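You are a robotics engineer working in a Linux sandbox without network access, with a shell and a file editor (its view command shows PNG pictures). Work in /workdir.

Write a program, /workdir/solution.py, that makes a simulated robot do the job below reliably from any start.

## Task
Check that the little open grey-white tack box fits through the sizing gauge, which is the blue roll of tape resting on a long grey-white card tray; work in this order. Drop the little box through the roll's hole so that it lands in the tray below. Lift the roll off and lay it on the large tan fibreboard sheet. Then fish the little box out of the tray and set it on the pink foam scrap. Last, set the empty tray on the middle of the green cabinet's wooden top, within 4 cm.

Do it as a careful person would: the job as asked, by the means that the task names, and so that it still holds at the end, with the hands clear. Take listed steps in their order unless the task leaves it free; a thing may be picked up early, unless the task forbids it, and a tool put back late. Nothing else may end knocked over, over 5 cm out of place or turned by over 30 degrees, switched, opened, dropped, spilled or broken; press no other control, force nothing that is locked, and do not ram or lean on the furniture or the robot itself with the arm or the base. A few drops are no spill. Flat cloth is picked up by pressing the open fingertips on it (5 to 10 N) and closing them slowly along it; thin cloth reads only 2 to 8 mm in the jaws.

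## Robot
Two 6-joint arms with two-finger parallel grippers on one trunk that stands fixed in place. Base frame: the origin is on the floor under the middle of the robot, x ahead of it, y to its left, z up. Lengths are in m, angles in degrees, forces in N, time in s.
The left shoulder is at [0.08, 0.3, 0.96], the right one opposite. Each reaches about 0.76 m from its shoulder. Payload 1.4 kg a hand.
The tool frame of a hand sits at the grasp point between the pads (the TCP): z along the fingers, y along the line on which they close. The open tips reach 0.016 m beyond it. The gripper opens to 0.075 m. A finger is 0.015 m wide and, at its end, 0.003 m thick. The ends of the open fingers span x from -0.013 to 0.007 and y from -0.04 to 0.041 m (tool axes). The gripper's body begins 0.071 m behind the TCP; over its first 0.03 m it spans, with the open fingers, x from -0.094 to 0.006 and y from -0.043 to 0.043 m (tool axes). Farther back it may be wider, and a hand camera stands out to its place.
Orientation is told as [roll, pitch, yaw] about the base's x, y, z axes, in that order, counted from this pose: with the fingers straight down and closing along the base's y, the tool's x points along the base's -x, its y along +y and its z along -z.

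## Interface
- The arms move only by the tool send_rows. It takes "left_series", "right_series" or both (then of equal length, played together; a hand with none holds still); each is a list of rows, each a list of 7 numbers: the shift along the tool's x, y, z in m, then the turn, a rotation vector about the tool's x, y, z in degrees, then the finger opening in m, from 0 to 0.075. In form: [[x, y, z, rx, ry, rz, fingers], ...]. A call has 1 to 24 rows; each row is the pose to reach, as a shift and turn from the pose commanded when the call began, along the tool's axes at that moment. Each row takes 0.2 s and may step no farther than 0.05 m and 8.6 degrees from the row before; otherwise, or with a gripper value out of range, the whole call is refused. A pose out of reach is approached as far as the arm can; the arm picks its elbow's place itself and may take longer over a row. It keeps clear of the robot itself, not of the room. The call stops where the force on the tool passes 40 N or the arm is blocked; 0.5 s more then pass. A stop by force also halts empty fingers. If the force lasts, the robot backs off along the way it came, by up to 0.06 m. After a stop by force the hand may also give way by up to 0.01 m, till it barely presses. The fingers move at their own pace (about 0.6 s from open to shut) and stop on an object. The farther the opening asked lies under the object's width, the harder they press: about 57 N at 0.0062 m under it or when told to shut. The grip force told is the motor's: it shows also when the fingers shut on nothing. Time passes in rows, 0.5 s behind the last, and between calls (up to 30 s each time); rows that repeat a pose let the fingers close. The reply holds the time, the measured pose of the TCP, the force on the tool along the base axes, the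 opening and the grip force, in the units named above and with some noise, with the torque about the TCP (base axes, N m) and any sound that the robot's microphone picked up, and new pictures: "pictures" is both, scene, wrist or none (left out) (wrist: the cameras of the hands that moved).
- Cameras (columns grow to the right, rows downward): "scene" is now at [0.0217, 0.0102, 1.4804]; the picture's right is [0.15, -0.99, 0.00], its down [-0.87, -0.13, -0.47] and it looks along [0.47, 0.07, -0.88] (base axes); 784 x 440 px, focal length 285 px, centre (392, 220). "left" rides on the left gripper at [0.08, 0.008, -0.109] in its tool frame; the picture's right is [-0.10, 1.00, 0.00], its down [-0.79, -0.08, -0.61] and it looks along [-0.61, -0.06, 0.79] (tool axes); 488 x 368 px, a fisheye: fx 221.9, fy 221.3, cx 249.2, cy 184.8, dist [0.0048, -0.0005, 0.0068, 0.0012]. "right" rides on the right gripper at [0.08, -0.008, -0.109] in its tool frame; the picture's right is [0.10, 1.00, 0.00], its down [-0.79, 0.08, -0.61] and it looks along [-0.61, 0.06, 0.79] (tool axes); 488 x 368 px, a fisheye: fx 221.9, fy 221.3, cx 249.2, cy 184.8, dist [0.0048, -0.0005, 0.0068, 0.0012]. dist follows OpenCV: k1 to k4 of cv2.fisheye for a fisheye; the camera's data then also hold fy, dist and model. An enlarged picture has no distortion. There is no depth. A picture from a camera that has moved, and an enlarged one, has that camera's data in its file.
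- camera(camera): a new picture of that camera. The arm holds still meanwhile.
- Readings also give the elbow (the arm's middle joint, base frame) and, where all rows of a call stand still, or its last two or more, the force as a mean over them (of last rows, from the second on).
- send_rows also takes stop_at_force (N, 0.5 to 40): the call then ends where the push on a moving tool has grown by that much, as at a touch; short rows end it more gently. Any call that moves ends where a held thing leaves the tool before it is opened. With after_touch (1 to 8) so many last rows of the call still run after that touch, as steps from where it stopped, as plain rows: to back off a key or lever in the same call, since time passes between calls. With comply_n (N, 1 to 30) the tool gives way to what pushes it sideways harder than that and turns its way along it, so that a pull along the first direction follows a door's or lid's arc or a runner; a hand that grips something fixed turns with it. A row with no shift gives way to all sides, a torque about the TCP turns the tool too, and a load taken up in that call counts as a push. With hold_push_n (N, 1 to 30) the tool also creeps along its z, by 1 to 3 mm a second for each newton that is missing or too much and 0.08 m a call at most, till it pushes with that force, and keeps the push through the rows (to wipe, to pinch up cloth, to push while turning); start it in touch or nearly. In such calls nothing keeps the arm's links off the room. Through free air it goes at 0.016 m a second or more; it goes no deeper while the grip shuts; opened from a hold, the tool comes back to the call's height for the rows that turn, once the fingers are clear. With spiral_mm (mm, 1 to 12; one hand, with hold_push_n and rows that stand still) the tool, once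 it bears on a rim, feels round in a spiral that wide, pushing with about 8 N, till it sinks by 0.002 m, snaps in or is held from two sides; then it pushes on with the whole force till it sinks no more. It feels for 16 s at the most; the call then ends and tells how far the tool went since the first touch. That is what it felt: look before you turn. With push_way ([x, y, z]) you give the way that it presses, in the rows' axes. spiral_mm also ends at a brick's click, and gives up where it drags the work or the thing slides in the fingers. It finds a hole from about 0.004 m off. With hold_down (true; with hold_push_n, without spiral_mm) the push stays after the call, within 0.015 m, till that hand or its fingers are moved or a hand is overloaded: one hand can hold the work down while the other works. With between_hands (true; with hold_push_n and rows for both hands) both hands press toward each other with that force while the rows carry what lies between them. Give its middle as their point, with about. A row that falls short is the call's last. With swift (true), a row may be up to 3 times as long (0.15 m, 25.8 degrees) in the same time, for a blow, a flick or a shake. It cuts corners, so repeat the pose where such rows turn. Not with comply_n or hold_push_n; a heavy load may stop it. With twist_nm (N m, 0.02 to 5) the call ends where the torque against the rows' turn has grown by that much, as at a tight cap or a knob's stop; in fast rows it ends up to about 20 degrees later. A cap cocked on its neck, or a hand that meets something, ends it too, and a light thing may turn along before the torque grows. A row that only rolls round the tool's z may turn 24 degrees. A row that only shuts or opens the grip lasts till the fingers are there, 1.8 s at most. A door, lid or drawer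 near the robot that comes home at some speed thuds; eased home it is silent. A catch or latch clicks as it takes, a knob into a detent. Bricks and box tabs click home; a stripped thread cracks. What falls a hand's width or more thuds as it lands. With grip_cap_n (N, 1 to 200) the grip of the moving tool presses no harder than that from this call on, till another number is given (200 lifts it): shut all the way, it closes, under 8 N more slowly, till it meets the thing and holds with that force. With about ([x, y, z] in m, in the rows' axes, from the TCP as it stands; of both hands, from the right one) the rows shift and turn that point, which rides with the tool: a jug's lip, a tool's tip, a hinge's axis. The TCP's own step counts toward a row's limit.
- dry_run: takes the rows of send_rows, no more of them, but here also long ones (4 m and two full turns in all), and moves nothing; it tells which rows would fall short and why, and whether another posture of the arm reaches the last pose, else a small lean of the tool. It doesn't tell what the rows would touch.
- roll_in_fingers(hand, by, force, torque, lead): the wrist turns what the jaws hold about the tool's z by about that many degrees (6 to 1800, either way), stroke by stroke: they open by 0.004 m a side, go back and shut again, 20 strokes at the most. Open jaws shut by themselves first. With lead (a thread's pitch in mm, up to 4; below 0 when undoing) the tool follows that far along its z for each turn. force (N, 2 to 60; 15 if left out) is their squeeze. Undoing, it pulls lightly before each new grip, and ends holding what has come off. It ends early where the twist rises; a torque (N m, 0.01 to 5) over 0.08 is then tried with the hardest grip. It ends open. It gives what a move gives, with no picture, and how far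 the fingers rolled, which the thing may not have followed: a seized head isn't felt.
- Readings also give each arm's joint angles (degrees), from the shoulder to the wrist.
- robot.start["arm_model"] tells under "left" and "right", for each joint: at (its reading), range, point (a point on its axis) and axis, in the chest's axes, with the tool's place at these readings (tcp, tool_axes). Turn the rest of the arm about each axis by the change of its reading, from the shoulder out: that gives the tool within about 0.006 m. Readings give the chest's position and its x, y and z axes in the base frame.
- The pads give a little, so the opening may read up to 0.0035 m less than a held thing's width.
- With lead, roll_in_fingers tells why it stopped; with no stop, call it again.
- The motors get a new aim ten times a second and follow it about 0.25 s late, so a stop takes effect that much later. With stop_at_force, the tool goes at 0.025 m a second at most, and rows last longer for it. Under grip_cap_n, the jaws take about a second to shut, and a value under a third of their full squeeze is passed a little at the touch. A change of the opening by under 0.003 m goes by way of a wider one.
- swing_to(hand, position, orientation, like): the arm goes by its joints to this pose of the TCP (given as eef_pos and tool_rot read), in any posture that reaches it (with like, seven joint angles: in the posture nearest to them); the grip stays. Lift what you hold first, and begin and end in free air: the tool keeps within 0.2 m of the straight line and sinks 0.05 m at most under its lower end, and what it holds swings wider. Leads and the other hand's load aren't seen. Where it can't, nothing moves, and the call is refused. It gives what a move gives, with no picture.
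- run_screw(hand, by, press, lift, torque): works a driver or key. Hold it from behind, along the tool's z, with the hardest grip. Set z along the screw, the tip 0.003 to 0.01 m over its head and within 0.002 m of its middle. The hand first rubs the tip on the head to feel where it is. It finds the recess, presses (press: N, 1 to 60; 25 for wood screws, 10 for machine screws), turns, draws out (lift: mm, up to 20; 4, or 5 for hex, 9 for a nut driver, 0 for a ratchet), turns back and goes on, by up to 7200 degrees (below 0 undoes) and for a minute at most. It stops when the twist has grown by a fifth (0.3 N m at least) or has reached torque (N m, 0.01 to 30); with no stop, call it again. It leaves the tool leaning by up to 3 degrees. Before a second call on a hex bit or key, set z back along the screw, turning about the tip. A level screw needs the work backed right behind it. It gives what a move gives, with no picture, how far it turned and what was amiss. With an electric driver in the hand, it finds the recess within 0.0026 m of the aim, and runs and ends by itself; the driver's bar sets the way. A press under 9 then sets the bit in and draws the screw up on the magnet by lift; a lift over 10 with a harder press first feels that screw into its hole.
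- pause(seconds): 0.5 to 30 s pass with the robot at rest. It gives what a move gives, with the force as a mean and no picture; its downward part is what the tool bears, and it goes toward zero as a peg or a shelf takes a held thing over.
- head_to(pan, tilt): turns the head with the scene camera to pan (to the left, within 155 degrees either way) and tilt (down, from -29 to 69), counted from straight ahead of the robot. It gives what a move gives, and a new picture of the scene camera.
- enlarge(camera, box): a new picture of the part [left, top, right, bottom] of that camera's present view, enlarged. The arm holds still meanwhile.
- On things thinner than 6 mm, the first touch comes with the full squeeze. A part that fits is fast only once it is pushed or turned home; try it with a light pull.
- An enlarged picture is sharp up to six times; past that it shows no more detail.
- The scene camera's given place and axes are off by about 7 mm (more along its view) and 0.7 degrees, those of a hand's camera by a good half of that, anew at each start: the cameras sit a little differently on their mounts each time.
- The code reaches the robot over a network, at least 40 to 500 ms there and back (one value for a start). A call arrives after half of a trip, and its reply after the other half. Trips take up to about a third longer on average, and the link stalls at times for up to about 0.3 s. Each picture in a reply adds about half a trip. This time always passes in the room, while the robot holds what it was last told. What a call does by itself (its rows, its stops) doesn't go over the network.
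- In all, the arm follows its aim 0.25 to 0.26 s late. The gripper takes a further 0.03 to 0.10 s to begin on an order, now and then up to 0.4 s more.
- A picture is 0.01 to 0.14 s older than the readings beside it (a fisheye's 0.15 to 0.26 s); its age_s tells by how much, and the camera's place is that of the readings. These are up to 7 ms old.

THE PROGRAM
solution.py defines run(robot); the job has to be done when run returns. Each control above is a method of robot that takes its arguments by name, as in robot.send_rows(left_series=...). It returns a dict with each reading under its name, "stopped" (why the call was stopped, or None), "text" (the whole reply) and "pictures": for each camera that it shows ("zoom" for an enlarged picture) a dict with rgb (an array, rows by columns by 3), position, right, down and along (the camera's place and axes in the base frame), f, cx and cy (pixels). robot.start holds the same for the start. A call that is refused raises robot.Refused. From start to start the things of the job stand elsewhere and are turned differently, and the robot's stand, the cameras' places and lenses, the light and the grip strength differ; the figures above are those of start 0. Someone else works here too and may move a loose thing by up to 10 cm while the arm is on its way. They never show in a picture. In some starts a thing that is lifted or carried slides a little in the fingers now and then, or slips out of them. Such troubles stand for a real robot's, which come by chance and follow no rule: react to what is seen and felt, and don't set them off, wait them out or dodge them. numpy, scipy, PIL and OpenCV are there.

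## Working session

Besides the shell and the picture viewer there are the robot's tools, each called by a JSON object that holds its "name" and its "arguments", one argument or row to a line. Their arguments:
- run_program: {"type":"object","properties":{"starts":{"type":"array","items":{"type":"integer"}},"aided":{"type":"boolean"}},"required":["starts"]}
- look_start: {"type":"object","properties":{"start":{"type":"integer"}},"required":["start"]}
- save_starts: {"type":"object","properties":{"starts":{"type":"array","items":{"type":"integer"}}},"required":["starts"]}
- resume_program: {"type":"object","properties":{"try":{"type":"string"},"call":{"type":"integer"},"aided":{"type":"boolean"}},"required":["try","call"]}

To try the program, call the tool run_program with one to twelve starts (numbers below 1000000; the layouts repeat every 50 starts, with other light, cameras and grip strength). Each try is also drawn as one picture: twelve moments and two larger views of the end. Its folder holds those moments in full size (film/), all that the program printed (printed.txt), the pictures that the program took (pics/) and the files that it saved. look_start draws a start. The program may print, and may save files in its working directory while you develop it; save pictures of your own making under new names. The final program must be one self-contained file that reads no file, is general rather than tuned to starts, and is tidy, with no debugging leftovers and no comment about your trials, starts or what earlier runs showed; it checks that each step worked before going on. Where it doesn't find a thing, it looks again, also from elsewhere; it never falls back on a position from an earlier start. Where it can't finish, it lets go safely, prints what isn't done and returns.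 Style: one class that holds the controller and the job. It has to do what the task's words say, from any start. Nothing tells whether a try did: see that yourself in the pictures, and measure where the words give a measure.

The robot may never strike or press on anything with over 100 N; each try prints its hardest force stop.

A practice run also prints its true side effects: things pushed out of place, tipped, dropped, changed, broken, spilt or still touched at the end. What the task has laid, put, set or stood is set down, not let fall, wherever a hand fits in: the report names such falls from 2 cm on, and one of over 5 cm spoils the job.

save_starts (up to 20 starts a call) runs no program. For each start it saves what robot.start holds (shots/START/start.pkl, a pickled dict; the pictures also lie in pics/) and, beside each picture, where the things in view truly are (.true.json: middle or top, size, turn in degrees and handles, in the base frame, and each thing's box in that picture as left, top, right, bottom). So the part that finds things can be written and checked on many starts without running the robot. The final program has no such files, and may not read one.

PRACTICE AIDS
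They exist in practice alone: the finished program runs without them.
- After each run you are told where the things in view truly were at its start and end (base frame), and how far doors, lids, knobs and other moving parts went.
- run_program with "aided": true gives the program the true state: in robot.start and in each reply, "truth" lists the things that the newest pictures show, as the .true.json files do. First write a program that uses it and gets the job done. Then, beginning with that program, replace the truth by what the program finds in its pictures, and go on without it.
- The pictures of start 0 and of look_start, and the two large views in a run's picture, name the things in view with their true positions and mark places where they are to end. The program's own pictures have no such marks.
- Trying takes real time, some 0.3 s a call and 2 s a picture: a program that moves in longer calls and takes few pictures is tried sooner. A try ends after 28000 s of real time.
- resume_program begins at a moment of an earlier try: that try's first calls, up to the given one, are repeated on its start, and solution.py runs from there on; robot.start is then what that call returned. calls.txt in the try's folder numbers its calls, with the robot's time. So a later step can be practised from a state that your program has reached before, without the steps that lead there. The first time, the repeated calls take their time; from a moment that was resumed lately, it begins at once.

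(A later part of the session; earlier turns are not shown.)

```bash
    def shoulder(hand):
        return np.array([0.06, 0.3 * SIDE[hand], 0.96])

    def read_pose(self, hand):
        rotation = Rotation.from_euler("xyz", self.reading[hand + "_tool_rot"], degrees=True).as_matrix()
        return pose(self.reading[hand + "_eef_pos"], rotation @ DOWN)

    def arm_plane(self, hand, tools):
        away = tools[..., :3, 3] - self.shoulder(hand)
        return turn("z", np.degrees(np.arctan2(away[..., 1], away[..., 0])))

    def biased(self, hand, tools, sign=1):
        """What the readings say when the hand truly stands at these poses; with sign -1, the reverse."""
        offset, rotation = self.bias[hand]
        plane = self.arm_plane(hand, tools)
        rotation = plane @ (rotation if sign > 0 else rotation.T) @ np.swapaxes(plane, -1, -2)
        return pose(tools[..., :3, 3] + sign * plane @ offset, rotation @ tools[..., :3, :3])

    def hand_pose(self, hand):
        return self.biased(hand, self.read_pose(hand), -1)

    def set_hand_pose(self, hand, tool):
        read = self.read_pose(hand)
        plane = self.arm_plane(hand, read)
        self.bias[hand] = (plane.T @ (read[:3, 3] - tool[:3, 3]), plane.T @ read[:3, :3] @ tool[:3, :3].T @ plane)
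        if self.held:
            self.things[self.held[1]] = tool @ self.held[2]

    def posture(self, hand, tools):
        """Inverse kinematics: the stretch left in the arm, the wrist's pitch, and the least room to any joint limit."""
        tools = self.biased(hand, tools)
        wrist = pose(tools[..., :3, 3] + tools[..., :3, :3] @ [-0.044, 0, -0.1664])
        plane = np.swapaxes(self.arm_plane(hand, wrist), -1, -2)
        axes = plane @ tools[..., :3, :3]
        out, _, rise = np.moveaxis((plane @ (wrist[..., :3, 3] - self.shoulder(hand))[..., None])[..., 0], -1, 0)
        slope = np.arctan2(axes[..., 2, 2], axes[..., 0, 2])
        out, rise = out - 0.02 - 0.074 * np.cos(slope), rise - 0.074 * np.sin(slope)
        upper, fore, span = 0.264, 0.2522, np.hypot(out, rise)
        bend = np.arccos(np.clip((span ** 2 - upper ** 2 - fore ** 2) / (2 * upper * fore), -1, 1))
        lift = np.arctan2(rise, out) + np.arctan2(fore * np.sin(bend), upper + fore * np.cos(bend))
        pitch = np.degrees(lift - bend - slope) - 13.76
        across = axes[..., 0, :] * np.sin(slope)[..., None] - axes[..., 2, :] * np.cos(slope)[..., None]
        roll = np.degrees(np.arctan2(across[..., 1], across[..., 0]))
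        yaw = np.degrees(np.arcsin(np.clip(axes[..., 1, 2], -1, 1)))
        room = np.minimum.reduce([88 - np.abs(pitch), 118 - np.abs(roll), 70 - np.abs(yaw), 160 - np.degrees(bend)])
        return upper + fore - span, pitch, room

    def send(self, hand, aims, **options):
        """Command a series of poses as read.  False if the arm was stopped or fell short."""
        self.parked.discard(hand)
        for first in range(0, len(aims), 24):
            chunk = aims[first:first + 24]
            steps = np.linalg.inv(self.aim[hand]) @ chunk
            rows = np.c_[steps[:, :3, 3], twist(steps[:, :3, :3]), np.full(len(steps), self.gap[hand])]
            self.reading = self.robot.send_rows(**{hand + "_series": rows.tolist()}, **options)
            self.aim[hand] = chunk[-1]
            if self.held:
                self.things[self.held[1]] = self.hand_pose(self.held[0]) @ self.held[2]
            if self.reading["stopped"] or np.linalg.norm(self.read_pose(hand)[:3, 3] - chunk[-1][:3, 3]) > 0.03:
                self.aim[hand], self.trim[hand] = self.read_pose(hand), np.zeros(3)
                return False
        return True

    @staticmethod
    def between(start, end, step):
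        """Poses from one to another, at most step and 6 degrees apart, never turning through the wrist's back."""
        angles = [Rotation.from_matrix(p[:3, :3] @ DOWN).as_euler("ZXY", degrees=True) for p in (start, end)]
        count = int(max(np.linalg.norm(end[:3, 3] - start[:3, 3]) / step, np.linalg.norm(angles[1] - angles[0]) / 6)) + 1
        rotations = Rotation.from_euler("ZXY", np.linspace(*angles, count + 1)[1:], degrees=True).as_matrix()
        return pose(np.linspace(start[:3, 3], end[:3, 3], count + 1)[1:], rotations @ DOWN)

    def within_reach(self, hand, tools):
        """The poses, drawn toward the shoulder or tilted outward where the arm could not take them."""
        tools = tools.copy()
        for _ in range(40):
            stretch, pitch, _ = self.posture(hand, tools)
            far, steep = stretch < 0.002, pitch > 86
            if not (far | steep).any():
                break
            plane = self.arm_plane(hand, tools)
            tools[..., :3, 3] -= 0.002 * plane[..., :3, 0] * far[..., None]
            outward = plane @ turn("y", -1.0 * steep) @ np.swapaxes(plane, -1, -2)
            tools[..., :3, :3] = outward @ tools[..., :3, :3]
        return tools

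    def follow(self, hand, tools, step, **options):
        """Move through true poses."""
        stops = [self.aim[hand], *shifted(self.biased(hand, tools), self.trim[hand])]
        return self.send(hand, np.vstack([self.between(a, b, step) for a, b in zip(stops, stops[1:])]), **options)

    def approach(self, hand, tool, tolerance, tries=3, **options):
        """Move straight to a nearby pose, then make up for what the joints' friction holds back."""
        for _ in range(tries + 1):
            if not self.follow(hand, tool[None], 0.012, **options):
                return False
            miss = tool[:3, 3] - self.hand_pose(hand)[:3, 3]
            if np.linalg.norm(miss[:2]) < tolerance[0] and abs(miss[2]) < tolerance[1]:
                break
            self.trim[hand] = np.clip(self.trim[hand] + 0.8 * miss, -0.012, 0.012)
        return True

    def travel(self, hand, goal):
        """Move to a pose, rising no higher on the way than the things on the top require."""
        start = self.hand_pose(hand)
        margin = 0.012 if self.held else 0.03
        for rise in np.arange(0, 0.13, 0.015):
            level = max(start[2, 3], goal[2, 3]) + rise
            high = [shifted(frame, UP * (level - frame[2, 3])) for frame in (start, goal)]
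            across = self.within_reach(hand, self.between(*high, 0.015))
            seat = self.held[2] if self.held else None
            if self.clearance(across, self.gap[hand], seat, self.held and self.held[1]).min() > margin or rise > 0.11:
                break
        way = [self.within_reach(hand, self.between(start, high[0], 0.02)) if level > start[2, 3] + 0.004 else [],
               self.within_reach(hand, self.between(*high, 0.028 if self.held else 0.04)),
               self.within_reach(hand, self.between(high[1], goal, 0.02)) if level > goal[2, 3] + 0.004 else []]
        self.trim[hand] = np.zeros(3)
        return self.follow(hand, np.array([frame for part in way for frame in part]), 0.048)

    def rise(self, hand, by):
        start = self.hand_pose(hand)
        return self.follow(hand, self.within_reach(hand, self.between(start, shifted(start, UP * by), 0.015)), 0.03)

    def grip(self, hand, gap, **options):
        self.gap[hand] = gap
        self.send(hand, self.aim[hand][None], **options)
        return self.reading[hand + "_finger_gap"]

    def park(self, hand, aside=False):
        """Take an empty hand out of the head camera's view of the top."""
        if hand in self.parked and not aside:
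            return
        goal = pose([0.22 if aside else 0.28, 0.3 * SIDE[hand], 1.0], turn("y", -25) @ DOWN)
        for _ in range(3):
            low = 0.97 - self.hand_pose(hand)[2, 3]
            if (low < 0.01 or self.rise(hand, low)) and self.travel(hand, goal):
                break
        self.parked.add(hand)

    # ------------------------------------------------------------------ planning

    def clearance(self, tools, gap, seat=None, carried=None):
        """For each tool pose, the least room that fingers, body and a carried thing have to the solids."""
        room = np.full(len(tools), 0.05)
        for name in SOLIDS:
            if name in self.things and name != carried:
                points = carry_points(self.things[name], self.shell[name])
                points = points[points[:, 2] > self.things[name][2, 3]]
                room = np.minimum(room, self.hand_distance(local_points(tools, points), gap).min(-1))
                if seat is not None:
                    inside = local_points(tools @ seat, points)
                    room = np.minimum(room, self.solid_distance(carried, inside, hollow=False).min(-1))
        return np.minimum(room, self.camera_room(tools, carried))

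    def camera_room(self, tools, carried=None):
        """The room under the hand's camera and the back of its body."""
        camera = carry_points(tools, CAMERA[None])[:, 0]
        heel = carry_points(tools, np.array([[-0.094, y, -0.064] for y in (-0.07, 0.07)]))
        room = np.minimum(camera[:, 2] - CAMERA_RADIUS, heel[..., 2].min(-1)) - TOP_Z
        for name in SOLIDS:
            if name in self.things and name != carried:
                distance = self.solid_distance(name, local_points(self.things[name], camera), hollow=False)
                room = np.minimum(room, distance - CAMERA_RADIUS - 0.004)
        return room

    def reach_cost(self, hand, tools, lift, carried=None):
        """How poorly the arm suits each pose and a straight lift from it; infinite where it cannot."""
        stretch, _, room = self.posture(hand, tools)
        raised_stretch, _, raised_room = self.posture(hand, shifted(tools, UP * lift))
        stretch, room = np.minimum(stretch, raised_stretch), np.minimum(room, raised_room)
        camera = self.camera_room(tools, carried)
        other = np.linalg.norm(tools[:, :2, 3] - [0.28, -0.3 * SIDE[hand]], axis=1)
        possible = ((stretch > 0.002) & (room > 3) & (camera > 0.005) & (other > 0.21)
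                    & (carry_points(tools, CAMERA[None])[:, 0, 0] > 0.16))
        tilt = np.degrees(np.arctan2(-tools[:, 2, 0], -tools[:, 2, 2]))
        cost = (1.5 * np.maximum(1 - stretch / 0.03, 0) ** 2 + np.maximum(1 - room / 25, 0) ** 2
                + 3 * np.maximum(1 - camera / 0.025, 0) ** 2 + ((tilt - 24) / 35) ** 2)
        return np.where(possible, cost, np.inf)

    @staticmethod
    def room_cost(room):
        return np.where(room > -0.002, 4 * np.maximum(1 - room / 0.007, 0) ** 2, np.inf)

    def holds(self, name):
        """Where a solid can be held: point between the tips at its middle height, closing way, width, openings, cost."""
        frame, size = self.things[name], SIZE[name]
        middle = frame[:3, 3]
        if name == "roll":
            for out in circle(24) @ frame[:3, :3].T:
                for sign in (-1, 1):
                    yield middle + out * (size[0] - WALL[name]) / 2, sign * out, WALL[name], (0.046,), 0.0
            return
        up = np.abs(frame[2, :3]).argmax()
        for close, run in itertools.permutations({0, 1, 2} - {up}):
            way, along = frame[:3, close], frame[:3, run]
            for sign in (-1, 1):
                if name == "box":
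                    openings = [min(OPEN, size[close] + spare) for spare in (0.03, 0.016, 0.011)]
                    for share in (0, -0.15, 0.15, -0.3, 0.3):
                        cost = 0.5 * (size[close] > 0.04) + 8 * share ** 2
                        yield middle + along * share * size[run], sign * way, size[close], openings, cost
                if frame[2, 2] > 0.7:
                    shares = (0, -0.2, 0.2) if name == "box" else (0, -0.15, 0.15, -0.3, 0.3)
                    for side, share in itertools.product((-1, 1), shares):
                        point = middle + way * side * (size[close] - WALL[name]) / 2 + along * share * size[run]
                        if name == "box":
                            yield point, sign * way, WALL[name], (0.016, 0.011), 2.0 + 8 * share ** 2
                        else:
                            yield point, sign * way, WALL[name], (0.03,), 0.3 * (close == 0) + 4 * share ** 2

    def grasps(self, name):
        """The grasps of a solid that an arm can take, cheapest first: cost, hand, tool pose, opening, width."""
        frame = self.things[name]
        thickness = np.abs(frame[2, :3]) @ SIZE[name] if lean(frame[:3, :3]) < 1 else SIZE[name][2]
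        sink = min(0.019, thickness - 0.003) - thickness / 2
        found = []
        for point, way, width, openings, cost in self.holds(name):
            forward = unit(np.cross(way, UP))
            rotations = np.c_[forward, way, np.cross(forward, way)] @ turn("y", -TILTS) @ DOWN
            tips = point - UP * (sink - 0.006 * np.abs(np.sin(np.radians(TILTS))))[:, None]
            tools = pose(tips - rotations @ TIP, rotations)
            lift = self.free_level(name) - tips[0, 2]
            costs = {hand: cost + self.reach_cost(hand, tools, lift) for hand in SIDE}
            if not np.isfinite(list(costs.values())).any():
                continue
            rooms = np.array([self.room_cost(self.clearance(tools, opening)) + 0.15 * k
                              for k, opening in enumerate(openings)])
            for hand, total in costs.items():
                total = total + rooms.min(0)
                found += [(total[i], hand, tools[i], openings[rooms[:, i].argmin()], width)
                          for i in np.flatnonzero(np.isfinite(total))]
        return sorted(found, key=lambda grasp: grasp[0])

    def free_level(self, name):
        """The height above which fingers are clear of a thing and of whatever it lies in."""
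        if name == "box" and "tray" in self.things and self.box_in_tray():
            return self.height("tray")
        return self.height(name)

    def spots(self, name, goal):
        """Where a thing's bottom may come for a goal, what each spot costs, and the cost of covering each cell."""
        top = self.depth_map("top")
        cover = 20.0 * (top < 0)
        for flat in FLATS:
            if flat in self.things:
                inside = self.depth_map(flat) > 0
                cover += 5.0 * ~inside if flat == goal else 8.0 * inside
        if goal == "roll":
            depths = np.array([0.022, 0.018, 0.014, 0.010])
            points = np.array([[*self.things["roll"][:2, 3], self.height("roll") - depth] for depth in depths])
            return points, (depths[0] - depths) * 80, np.zeros(MAP_SHAPE)
        if goal in SIDE:
            points = self.floor_plan[::12, ::12].reshape(-1, 3) - UP * FLAT
            points = points[self.on_map(top, points) > self.radius(name) + 0.03]
            for other in SOLIDS:
                if other != name and other in self.things:
                    distance = self.solid_distance(other, local_points(self.things[other], points), hollow=False)
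                    points = points[distance > self.radius(name) + 0.02]
            reach = {hand: np.linalg.norm((points - self.shoulder(hand))[:, :2], axis=1) for hand in SIDE}
            cost = ((reach[goal] - 0.45) / 0.06) ** 2 + (np.maximum(np.maximum(*reach.values()) - 0.55, 0) / 0.06) ** 2
            cost += self.on_map(cover, points)
            best = np.argsort(cost)[:40]
            return points[best], cost[best], cover
        middle = self.things[goal][:3, 3]
        step = 0.012 if goal == "sheet" else 0.008
        offsets = np.array([[x, y, 0] for x, y in itertools.product(np.arange(-6, 7) * step, repeat=2)])
        distance = np.linalg.norm(offsets, axis=1)
        if goal == "top":
            points, allowed = middle * [1, 1, 0] + UP * TOP_Z + offsets, distance < 0.026
        else:
            points = middle + offsets
            allowed = self.on_map(self.depth_map(goal), points) > min(self.hold_margin(name, goal) + 0.006,
                                                                      0.7 * self.depth_map(goal).max())
            allowed &= self.on_map(top, points) > 0.5 * self.radius(name)
            cover += 4.0 * (np.linalg.norm(self.floor_plan - self.things["top"][:3, 3], axis=2) < 0.075)
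        return points[allowed], (distance[allowed] / (2 * step)) ** 2, cover

    def placement(self, hand, name, seat, opening, goal, spots, limit=np.inf, near=None):
        """The cheapest tool pose that puts a thing, held as seat tells, at a goal: cost and pose, or None."""
        points, point_cost, cover = spots
        headings = np.arange(-150.0, 151.0, 5.0 if goal == "roll" else 10.0)
        tilt_rotations = turn("y", -TILTS) @ DOWN
        leans = np.degrees(np.arccos(np.clip((tilt_rotations @ seat[:3, :3])[:, 2, 2], -1, 1)))
        lean_cost = self.lean_cost(name, goal, leans)
        usable = np.isfinite(lean_cost)
        if not usable.any() or not len(points):
            return None
        rotations = (turn("z", headings)[:, None] @ tilt_rotations[usable]).reshape(-1, 3, 3)
        turned = rotations @ seat[:3, :3]
        cost = np.tile(lean_cost[usable], len(headings))
        if goal == "roll":
            cost += (1 - (turned[:, :, 0] @ self.things["tray"][:3, 0]) ** 2) ** 0.7 * 8
        if near is not None:
            cost += np.linalg.norm(twist(rotations @ near[:3, :3].T), axis=1) / 30
        cost = cost[:, None] + point_cost
        which, where = np.nonzero(cost < limit)
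        if not len(which):
            return None
        drop = -(turned[:, 2] @ self.shell[name].T).min(1)
        fingers = rotations[:, 2] @ (TIP - seat[:3, 3]) - 0.007 * np.abs(rotations[:, 2, 0])
        frames = pose(points[where] + UP * np.maximum(drop, -fingers)[which, None], turned[which])
        tools = frames @ np.linalg.inv(seat)
        cost = cost[which, where] + self.reach_cost(hand, tools, 0.025 if goal == "roll" else 0.012, name)
        order = np.argsort(cost)
        best = None
        footprint = np.vstack([self.shell[name][::8] * share for share in (1.0, 0.6)])
        for first in range(0, len(order), 150):
            batch = order[first:first + 150]
            batch = batch[cost[batch] < limit]
            if not len(batch):
                break
            room = self.clearance(tools[batch], opening, seat, name) - (0.0 if goal == "roll" else 0.008)
            total = (cost[batch] + self.room_cost(room)
                     + self.on_map(cover, carry_points(frames[batch], footprint)).mean(1))
            if total.min() < limit:
                limit = total.min()
                best = (limit, tools[batch[total.argmin()]])
        return best

    @staticmethod
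    def lean_cost(name, goal, leans):
        """The cost of letting a thing go at these angles from upright."""
        most = 14 if goal == "roll" else 36 if name == "box" else 22
        cost = np.where(leans < most, (leans / (5 if goal == "roll" else 9)) ** 2, np.inf)
        if name == "box" and goal in SIDE and leans.min() > most:
            return np.where(np.abs(leans - 90) < 16, 4 + ((leans - 90) / 9) ** 2, np.inf)
        return cost

    def plan(self, name, goal):
        """The best grasp for taking a thing to a goal, with that goal; a free spot if it cannot go there at once."""
        grasps = self.grasps(name)
        helper = min(SIDE, key=lambda hand: np.linalg.norm(self.things[goal][:3, 3] - self.shoulder(hand)))
        for aim in (goal, helper):
            spots = self.spots(name, aim)
            best, limit = None, 25.0
            for cost, hand, tool, opening, width in grasps[:400]:
                if cost >= limit:
                    break
                seat = np.linalg.inv(tool) @ self.things[name]
                result = self.placement(hand, name, seat, self.release_gap(width), aim, spots, limit - cost)
                if result:
                    best, limit = (hand, tool, opening, width, aim), cost + result[0]
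            if best:
                return best
        return None

    @staticmethod
    def release_gap(width):
        return width + (0.009 if width > 0.03 else 0.014)

    # -------------------------------------------------------------- manipulation

    def pick(self, name, hand, tool, opening, width):
        """Take a thing by a planned grasp and lift it clear.  True if it is in the fingers."""
        clear = self.free_level(name) - (tool @ pose(TIP))[2, 3]
        above = lambda height: self.within_reach(hand, shifted(tool, UP * (clear + height)))
        self.gap[hand] = opening if hand in self.mount else 0.06
        if not self.travel(hand, above(0.045)):
            return False
        if hand not in self.mount:
            self.calibrate_camera(hand)
        if not self.look_at(hand, name):
            return False
        self.gap[hand] = opening
        for _ in range(3):
            if not self.approach(hand, above(0.014), (0.002, 0.006), 1):
                return False
            before = self.hand_pose(hand)
            if not self.look_at(hand, name):
                return False
            if np.linalg.norm((self.hand_pose(hand) - before)[:2, 3]) < 0.004:
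                break
        if not (self.approach(hand, above(0.008), (0.0015, 0.005))
                and self.approach(hand, tool, (0.003, 0.0025), 2, stop_at_force=20)):
            return False
        gap = self.grip(hand, 0.0, grip_cap_n=40 if name == "roll" else 25)
        if abs(gap - width + 0.001) > 0.005:
            self.grip(hand, opening)
            return False
        self.held = (hand, name, np.linalg.inv(self.hand_pose(hand)) @ self.things[name])
        return self.rise(hand, clear + 0.018) and self.holding(hand, width)

    def holding(self, hand, width, picture=None):
        """Whether the thing is still in the fingers: by their opening, or by sight where it is too thin for that."""
        thick = width > 0.006
        if thick and self.reading[hand + "_finger_gap"] < width / 2:
            return False
        return self.look_in_hand(hand, picture) or thick

    def place(self, name, hand, width, goal):
        """Carry the held thing to its goal, line it up there by sight, and let it go."""
        opening = self.release_gap(width)
        sunk = lambda tool: (self.height("roll") - carry_points(tool @ self.held[2], self.shell[name])[:, 2].min()
                             if goal == "roll" else 0.0)
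        heights = [0.03, 0.012] if goal == "roll" else [0.025]
        tool = None
        for _ in range(7):
            result = self.placement(hand, name, self.held[2], opening, goal, self.spots(name, goal), near=tool)
            if result is None:
                return False
            tool = result[1]
            if not heights:
                break
            hover = self.within_reach(hand, shifted(tool, UP * (sunk(tool) + heights[0])))
            far = np.linalg.norm((hover - self.hand_pose(hand))[:2, 3]) > 0.025
            if not (self.travel(hand, hover) if far else self.approach(hand, hover, (0.002, 0.006), 1)):
                return False
            if not self.holding(hand, width):
                return False
            if goal not in ("roll", *FLATS) or self.look_at(hand, goal):
                heights.pop(0)
            elif not self.find_again(hand, goal):
                return False
        else:
            return False
        hover = self.within_reach(hand, shifted(tool, UP * (sunk(tool) + 0.009)))
        if not self.approach(hand, hover, (0.0015 if goal == "roll" else 0.004, 0.005)):
            return False
        if goal == "roll":
            if not self.approach(hand, tool, (0.003, 0.005), 1, stop_at_force=20):
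                return False
            self.box_dropped = True
        else:
            self.lower(hand, tool)
        self.let_go(hand, opening)
        return True

    def lower(self, hand, tool):
        """Sink a little past the pose at which the held thing should stand, so that it surely does."""
        self.approach(hand, shifted(tool, -0.003 * UP), (0.006, 0.004), 1, stop_at_force=15)

    def let_go(self, hand, opening):
        self.held = None
        self.grip(hand, opening)
        self.rise(hand, 0.04)

    def give_up(self, hand, name, width):
        """After a failed move, stand whatever is still held on a free spot and open the fingers."""
        if self.held and self.holding(hand, width):
            opening = self.release_gap(width)
            for goal in (hand, *SIDE):
                result = self.placement(hand, name, self.held[2], opening, goal, self.spots(name, goal))
                if result and self.travel(hand, self.within_reach(hand, shifted(result[1], 0.02 * UP))):
                    self.lower(hand, result[1])
                    break
        if self.held:
            self.let_go(hand, self.release_gap(width))

    def transfer(self, name, goal):
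        """One attempt to take a thing to its goal.  False if no way to do so is in reach."""
        plan = self.plan(name, goal)
        if plan is None:
            return False
        hand, tool, opening, width, aim = plan
        if not (self.pick(name, hand, tool, opening, width) and self.place(name, hand, width, aim)):
            self.give_up(hand, name, width)
        return True

    # ----------------------------------------------------------------------- job

    def box_in_tray(self):
        if "box" not in self.things:
            return self.box_dropped
        x, y, z = local_points(self.things["tray"], self.things["box"][None, :3, 3])[0]
        return abs(x) < SIZE["tray"][0] / 2 - 0.008 and abs(y) < SIZE["tray"][1] / 2 - 0.008 and z < 0.014

    def hold_margin(self, name, goal):
        """How far inside a flat thing the middle of what stands on it has to be."""
        return 0.03 if name == "roll" else 0.005

    def stands_on(self, name, goal):
        """Whether a thing stands level on its goal."""
        frame = self.things[name]
        upright = abs(frame[2, 2]) if name == "roll" else frame[2, 2]
        if upright < 0.98 or self.height(name) > TOP_Z + SIZE[name][2] + 0.01:
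            return False
        if goal == "top":
            return np.linalg.norm((frame - self.things["top"])[:2, 3]) < 0.03
        if name == "box" and self.box_in_tray():
            return False
        return self.on_map(self.depth_map(goal), frame[:3, 3]) > self.hold_margin(name, goal)

    def do_step(self, name, goal):
        """Survey, act and survey again until a step is seen to be done."""
        hidden = ("box",) if self.box_dropped and name == "roll" else ()
        for _ in range(8):
            needed = {"top", "roll", "tray", "box", name, goal} - set(hidden)
            if not needed <= set(self.things) and not self.survey(needed):
                return False
            if self.box_in_tray() if goal == "roll" else self.stands_on(name, goal):
                return True
            if not self.transfer(name, goal):
                return False
            hidden = ("box",) if self.box_dropped and "roll" in (name, goal) else ()
            self.survey({"top", "roll", "tray", "box", goal} - set(hidden))
            if goal == "roll" and self.box_in_tray():
                return True
            self.box_dropped &= goal != "roll"
        return False

    def work(self):
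        steps = [("box", "roll", "drop the box through the roll into the tray"),
                 ("roll", "sheet", "lay the roll on the fibreboard sheet"),
                 ("box", "foam", "set the box on the foam scrap"),
                 ("tray", "top", "set the tray on the middle of the top")]
        for index, (name, goal, _) in enumerate(steps + steps[1:]):
            if not self.do_step(name, goal):
                left = steps[index:] if index < len(steps) else [steps[index - len(steps) + 1]]
                print("Not done: " + "; ".join(words for _, _, words in left) + ".")
                return
        print("Done: the box passed the gauge, and roll, box and tray are in their places.")


def run(robot):
    Gauger(robot).work()
E
cat > dev/tail.py <<'E'


# ---- dev harness
import pickle, time, traceback
class Spy:
    def __init__(s, robot): s.r=robot; s.start=robot.start; s.Refused=robot.Refused; s.n=0
    def __getattr__(s, k):
        f=getattr(s.r,k)
        def g(**kw):
            r=f(**kw); s.n+=1
            if r.get('stopped'): print(f'  [{s.n}] STOP', r['stopped'])
            snd=[l for l in r['text'].split('\n') if 'sound' in l or 'hear' in l]
            if snd: print(f'  [{s.n}]',snd)
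            return r
        return g
def _f(T): return 'None' if T is None else '(%.3f %.3f %.3f y%.0f t%.0f)'%(*T[:3,3],np.degrees(np.arctan2(T[1,0],T[0,0])),np.degrees(np.arccos(np.clip(T[2,2],-1,1))))
def _t(T): return '(%.3f %.3f %.3f h%.0f tilt%.0f)'%(*T[:3,3],np.degrees(np.arctan2(-T[0,1],T[1,1])),np.degrees(np.arctan2(-T[2,0],-T[2,2])))
class Dev(Gauger):
    k=0;fits=[]
    def p(s,*a): print(f'[{s.robot.n}]',*a)
    def fit(s,name,picture,guess,*a,**kw):
        T,q=super().fit(name,picture,guess,*a,**kw)
        s.lastq=q
        s.fits.append(dict(n=s.robot.n,name=name,picture=picture,guess=guess,a=a,kw=kw,T=T,q=q,things=dict(s.things),outline=dict(s.outline)))
        return T,q
    def survey(s,needed):
        t=time.time();r=super().survey(needed); s.p('survey',r,' '.join(k+_f(v) for k,v in s.things.items()),'%.0fs'%(time.time()-t)); return r
    def plan(s,name,goal):
        t=time.time();r=super().plan(name,goal); s.p('plan',name,goal,r and (r[0],_t(r[1]),round(float(r[2]),3),float(r[3]),r[4]),'%.1fs'%(time.time()-t)); return r
    def calibrate_camera(s,hand):
        super().calibrate_camera(hand); s.p('  mount',hand,np.round(s.mount.get(hand,np.full(3,np.nan))*1e3,1))
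    def look_at(s,hand,name,picture=None):
        A=s.hand_pose(hand);r=super().look_at(hand,name,picture);B=s.hand_pose(hand)
        s.p('  look',name,r,'q%.2f'%s.lastq,np.round((B-A)[:3,3]*1e3,1),np.round(twist(B[:3,:3]@A[:3,:3].T),1)); return r
    def look_in_hand(s,hand,picture=None):
        A=s.held[2];r=super().look_in_hand(hand,picture);B=s.held[2]
        s.p('  inhand',r,'q%.2f'%s.lastq,np.round((B-A)[:3,3]*1e3,1),np.round(twist(B[:3,:3]@A[:3,:3].T),1),'gap',s.reading[hand+'_finger_gap']); return r
    def find_again(s,hand,name):
        r=super().find_again(hand,name); s.p('  find_again',name,r,_f(s.things[name])); return r
    def approach(s,hand,tool,*a,**kw):
        n=s.robot.n;r=super().approach(hand,tool,*a,**kw)
        s.p('    appr',r,_t(tool),'miss',np.round((s.hand_pose(hand)-tool)[:3,3]*1e3,1),'calls',s.robot.n-n,'F',s.reading[hand+'_force']); return r
    def grip(s,hand,gap,**kw):
        r=super().grip(hand,gap,**kw); s.p('  grip',round(gap,3),r,s.reading[hand+'_grip_force']); return r
    def give_up(s,*a):
        s.p('GIVE UP',a); return super().give_up(*a)
def run(robot):
    d=Dev(Spy(robot));t=time.time()
    try: d.work()
    except Exception: traceback.print_exc(file=__import__('sys').stdout)
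    pickle.dump(d.fits,open('fits.pkl','wb'));print('real %.0fs'%(time.time()-t))
E
cat > dev/t6.py <<'E'
from main import *
import pickle,glob
from mont import mont
np.set_printoptions(precision=1,suppress=True,linewidth=190)
class R: pass
ims=[];RES=[]
for f in sorted(glob.glob('../runs/006*/log.pkl')):
    L=pickle.load(open(f,'rb'));r=R();r.start=L[0][1];g=Gauger(r)
    for n,x in L:
        if 'right_eef_pos' in x: g.reading=x
        if n=='head':
            r.head_to=lambda **k:x;ok=g.turn_head(0,52);T=g.things['top'];print(f[-16:-8],ok,T[:3,3]*1e3,twist(T[:3,:3]),'fix',twist(g.head_fix[:3,:3]),(moved_camera(g.head,g.head_fix)['position']-g.head['position'])*1e3)
            tr={t['name']:t for t in x['truth']}
        if n in('tray','box'):
            c=moved_camera(x['pictures']['zoom'],g.head_fix)
            for name,k in ([('roll','masking tape'),('tray','white card tray')] if n=='tray' else [('box','small tack box')]):
                p=np.array(tr[k]['centre']);T,q=g.fit(name,c,pose(p+[.01,.01,0]),.03,(.02,8),np.arange(0,180,10));T2=g.resting(name,T,c['position']);g.things[name]=T2
                print('   ',name,round(q,2),(T[:3,3]-p)*1e3,round(lean(T[:3,:3]),1),(T2[:3,3]-p)*1e3,round((twist(T2[:3,:3])[2]-tr[k]['yaw']+90)%180-90,1))
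        if n.startswith('tips'):
            h=n[5:];tips=g.read_pose(h)@pose(TIP);c=x['pictures']['zoom'];view=g.facing_view(c,tips[:3,3],.07,3000)
            st=g.search(h,c,[tips],.012)[0];T,q=g.refine(h,c,view,st,tips,[.005]*3+[.4]*3)
            print('   tips',h,round(q,2),tips[:3,:3].T@(tips[:3,3]-T[:3,3])*1e3,twist(T[:3,:3]@tips[:3,:3].T))
            P,px,nm,K,sh=g.seen_edges(h,T,c,view);tg,cl=g.snap(view,px,nm,K,5);e=((tg-px)*nm).sum(1)/view['f']*140
            if sh==1: RES.append(np.where(cl>.5,e,np.nan).reshape(2,-1))
RES=np.vstack(RES);print(np.nanmedian(RES,0).round(1).tolist())
E
cd dev; time python3 t6.py
```

```text
_start11 True [620.8  57.5 855. ] [  0.   -0.  134.7] fix [-1.1  0.2  0. ] [ 0.   0.  -5.7]
    roll 0.78 [ -4.8 -11.9 -11.9] 2.6 [-14.9 -12.7   0.5] -45.0
    tray 0.69 [ 10.  -11.3 -21.9] 10.3 [-17.9 -13.5  13.6] 1.5
    box 0.93 [ -9.  -10.9  -5.5] 2.7 [-12.1 -10.4   0. ] -1.4
   tips left 0.85 [ 1.3 -2.7  0.7] [ 0.1  0.1 -0.1]
   tips left 0.83 [ 1.3 -2.4 -0.8] [0.  0.1 0. ]
   tips right 0.6 [ 0.9 -2.4 -1.3] [-0.2 -0.  -0. ]
   tips right 0.83 [ 0.9 -2.5 -3.8] [-0.1  0.1 -0. ]
6_start2 True [580.1 -31.3 855. ] [  0.   -0.  135.8] fix [-0.9  0.7  0. ] [  0.   -0.  -16.7]
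    roll 0.73 [ -9.3  -0.  -14.2] 2.3 [-20.5   1.5   0.5] -45.0
    tray 0.62 [  1.7  -3.5 -17.6] 10.1 [-21.   -0.4  13.2] 0.0
    box 0.92 [-13.9  -1.7  -6.7] 1.7 [-17.1  -0.9   0. ] 1.2
   tips left 0.79 [ 3.6 -0.3 -3.9] [ 0.1 -0.  -0. ]
   tips left 0.72 [ 3.8 -0.3 -6.9] [0.1 0.1 0. ]
   tips right 0.8 [-3.1  3.   4.4] [-0.1 -0.   0. ]
   tips right 0.79 [-2.7  2.5  1.7] [-0.1  0.1 -0. ]
_start21 True [ 722.8 -188.8  855. ] [ 0.  -0.  90.7] fix [-0.3  1.5  0. ] [0.  0.  3.3]
    roll 0.8 [-13.8   4.9  -9.4] 2.3 [-23.9   7.4   0.5] -0.0
    tray 0.64 [  2.7  -0.  -12.9] 2.3 [-10.1   3.1   0. ] -0.5
    box 0.91 [-19.6   4.2  -3.2] 1.8 [-22.    4.2   0. ] 0.6
   tips left 0.77 [-1.1  2.2 -0. ] [ 0.1  0.1 -0. ]
   tips left 0.83 [-1.2  2.   0.1] [ 0.1  0.1 -0. ]
   tips right 0.58 [-2.6  1.   3.6] [0.  0.  0.1]
   tips right 0.8 [-2.5  0.7  4.1] [-0.   0.1 -0. ]
_start29 True [585.4 148.5 855. ] [   0.    -0.  -179.4] fix [-0.3 -0.4  0. ] [  0.   -0.  -14.2]
    roll 0.75 [  0.6  -4.  -15.9] 1.2 [ 13.8  -3.9 -29.5] -90.0
    tray 0.52 [ 18.6  -3.2 -10.3] 7.1 [ 8.6 -3.3  0. ] 0.4
    box 0.91 [  0.9  -5.2 -15.4] 2.6 [-10.8  -2.4   0. ] -0.3
   tips left 0.64 [-1.2  0.7 -5.3] [ 0.   0.1 -0. ]
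   tips left 0.73 [-0.5  1.  -6.6] [ 0.1  0.1 -0.1]
   tips right 0.67 [-6.2 -1.3  2.2] [-0.1  0.1  0. ]
   tips right 0.79 [-6.8 -1.3  2.7] [-0.1  0.1  0. ]
_start34 True [578.   28.2 855. ] [  0.    0.  135.4] fix [-0.6  0.2 -0. ] [ 0.   0.  -9.6]
    roll 0.72 [-11.8  -8.6 -12.3] 2.5 [-21.7  -7.    0.5] -45.0
    tray 0.58 [  1.2 -12.4 -19. ] 9.9 [-22.8  -8.4  12.8] 0.2
    box 0.91 [-14.2  -8.2  -7.8] 2.5 [-18.7  -6.4   0. ] -0.9
   tips left 0.62 [-2.   5.4 -0.5] [0.  0.1 0.1]
   tips left 0.7 [-1.5  5.6 -1.6] [ 0.1  0.1 -0. ]
   tips right 0.81 [ 3.3 -3.7 -3.2] [-0.1  0.  -0. ]
   tips right 0.79 [ 2.9 -3.5 -4.6] [-0.1  0.1  0. ]
[0.3, 0.3, 0.2, 0.2, 0.1, 0.0, 0.0, -0.0, -0.1, -0.2, -0.3, -0.3, -0.3, -0.3, -0.3, -0.4, -0.4, -0.4, -0.3, -0.3, 0.2, 0.2, 0.2, 0.2, 0.2, 0.2, 0.1, -0.0, -0.1, -0.1, -0.1, -0.1, -0.1, -0.1, -0.1, -0.1, -0.1, -0.1, -0.1, -0.0, -0.1, -0.1, -0.1, -0.1, -0.2, -0.2, -0.3, 0.6, 0.8, 0.9, 0.9, 0.8]
real	0m4.388s
user	0m4.329s
sys	0m0.248s
```

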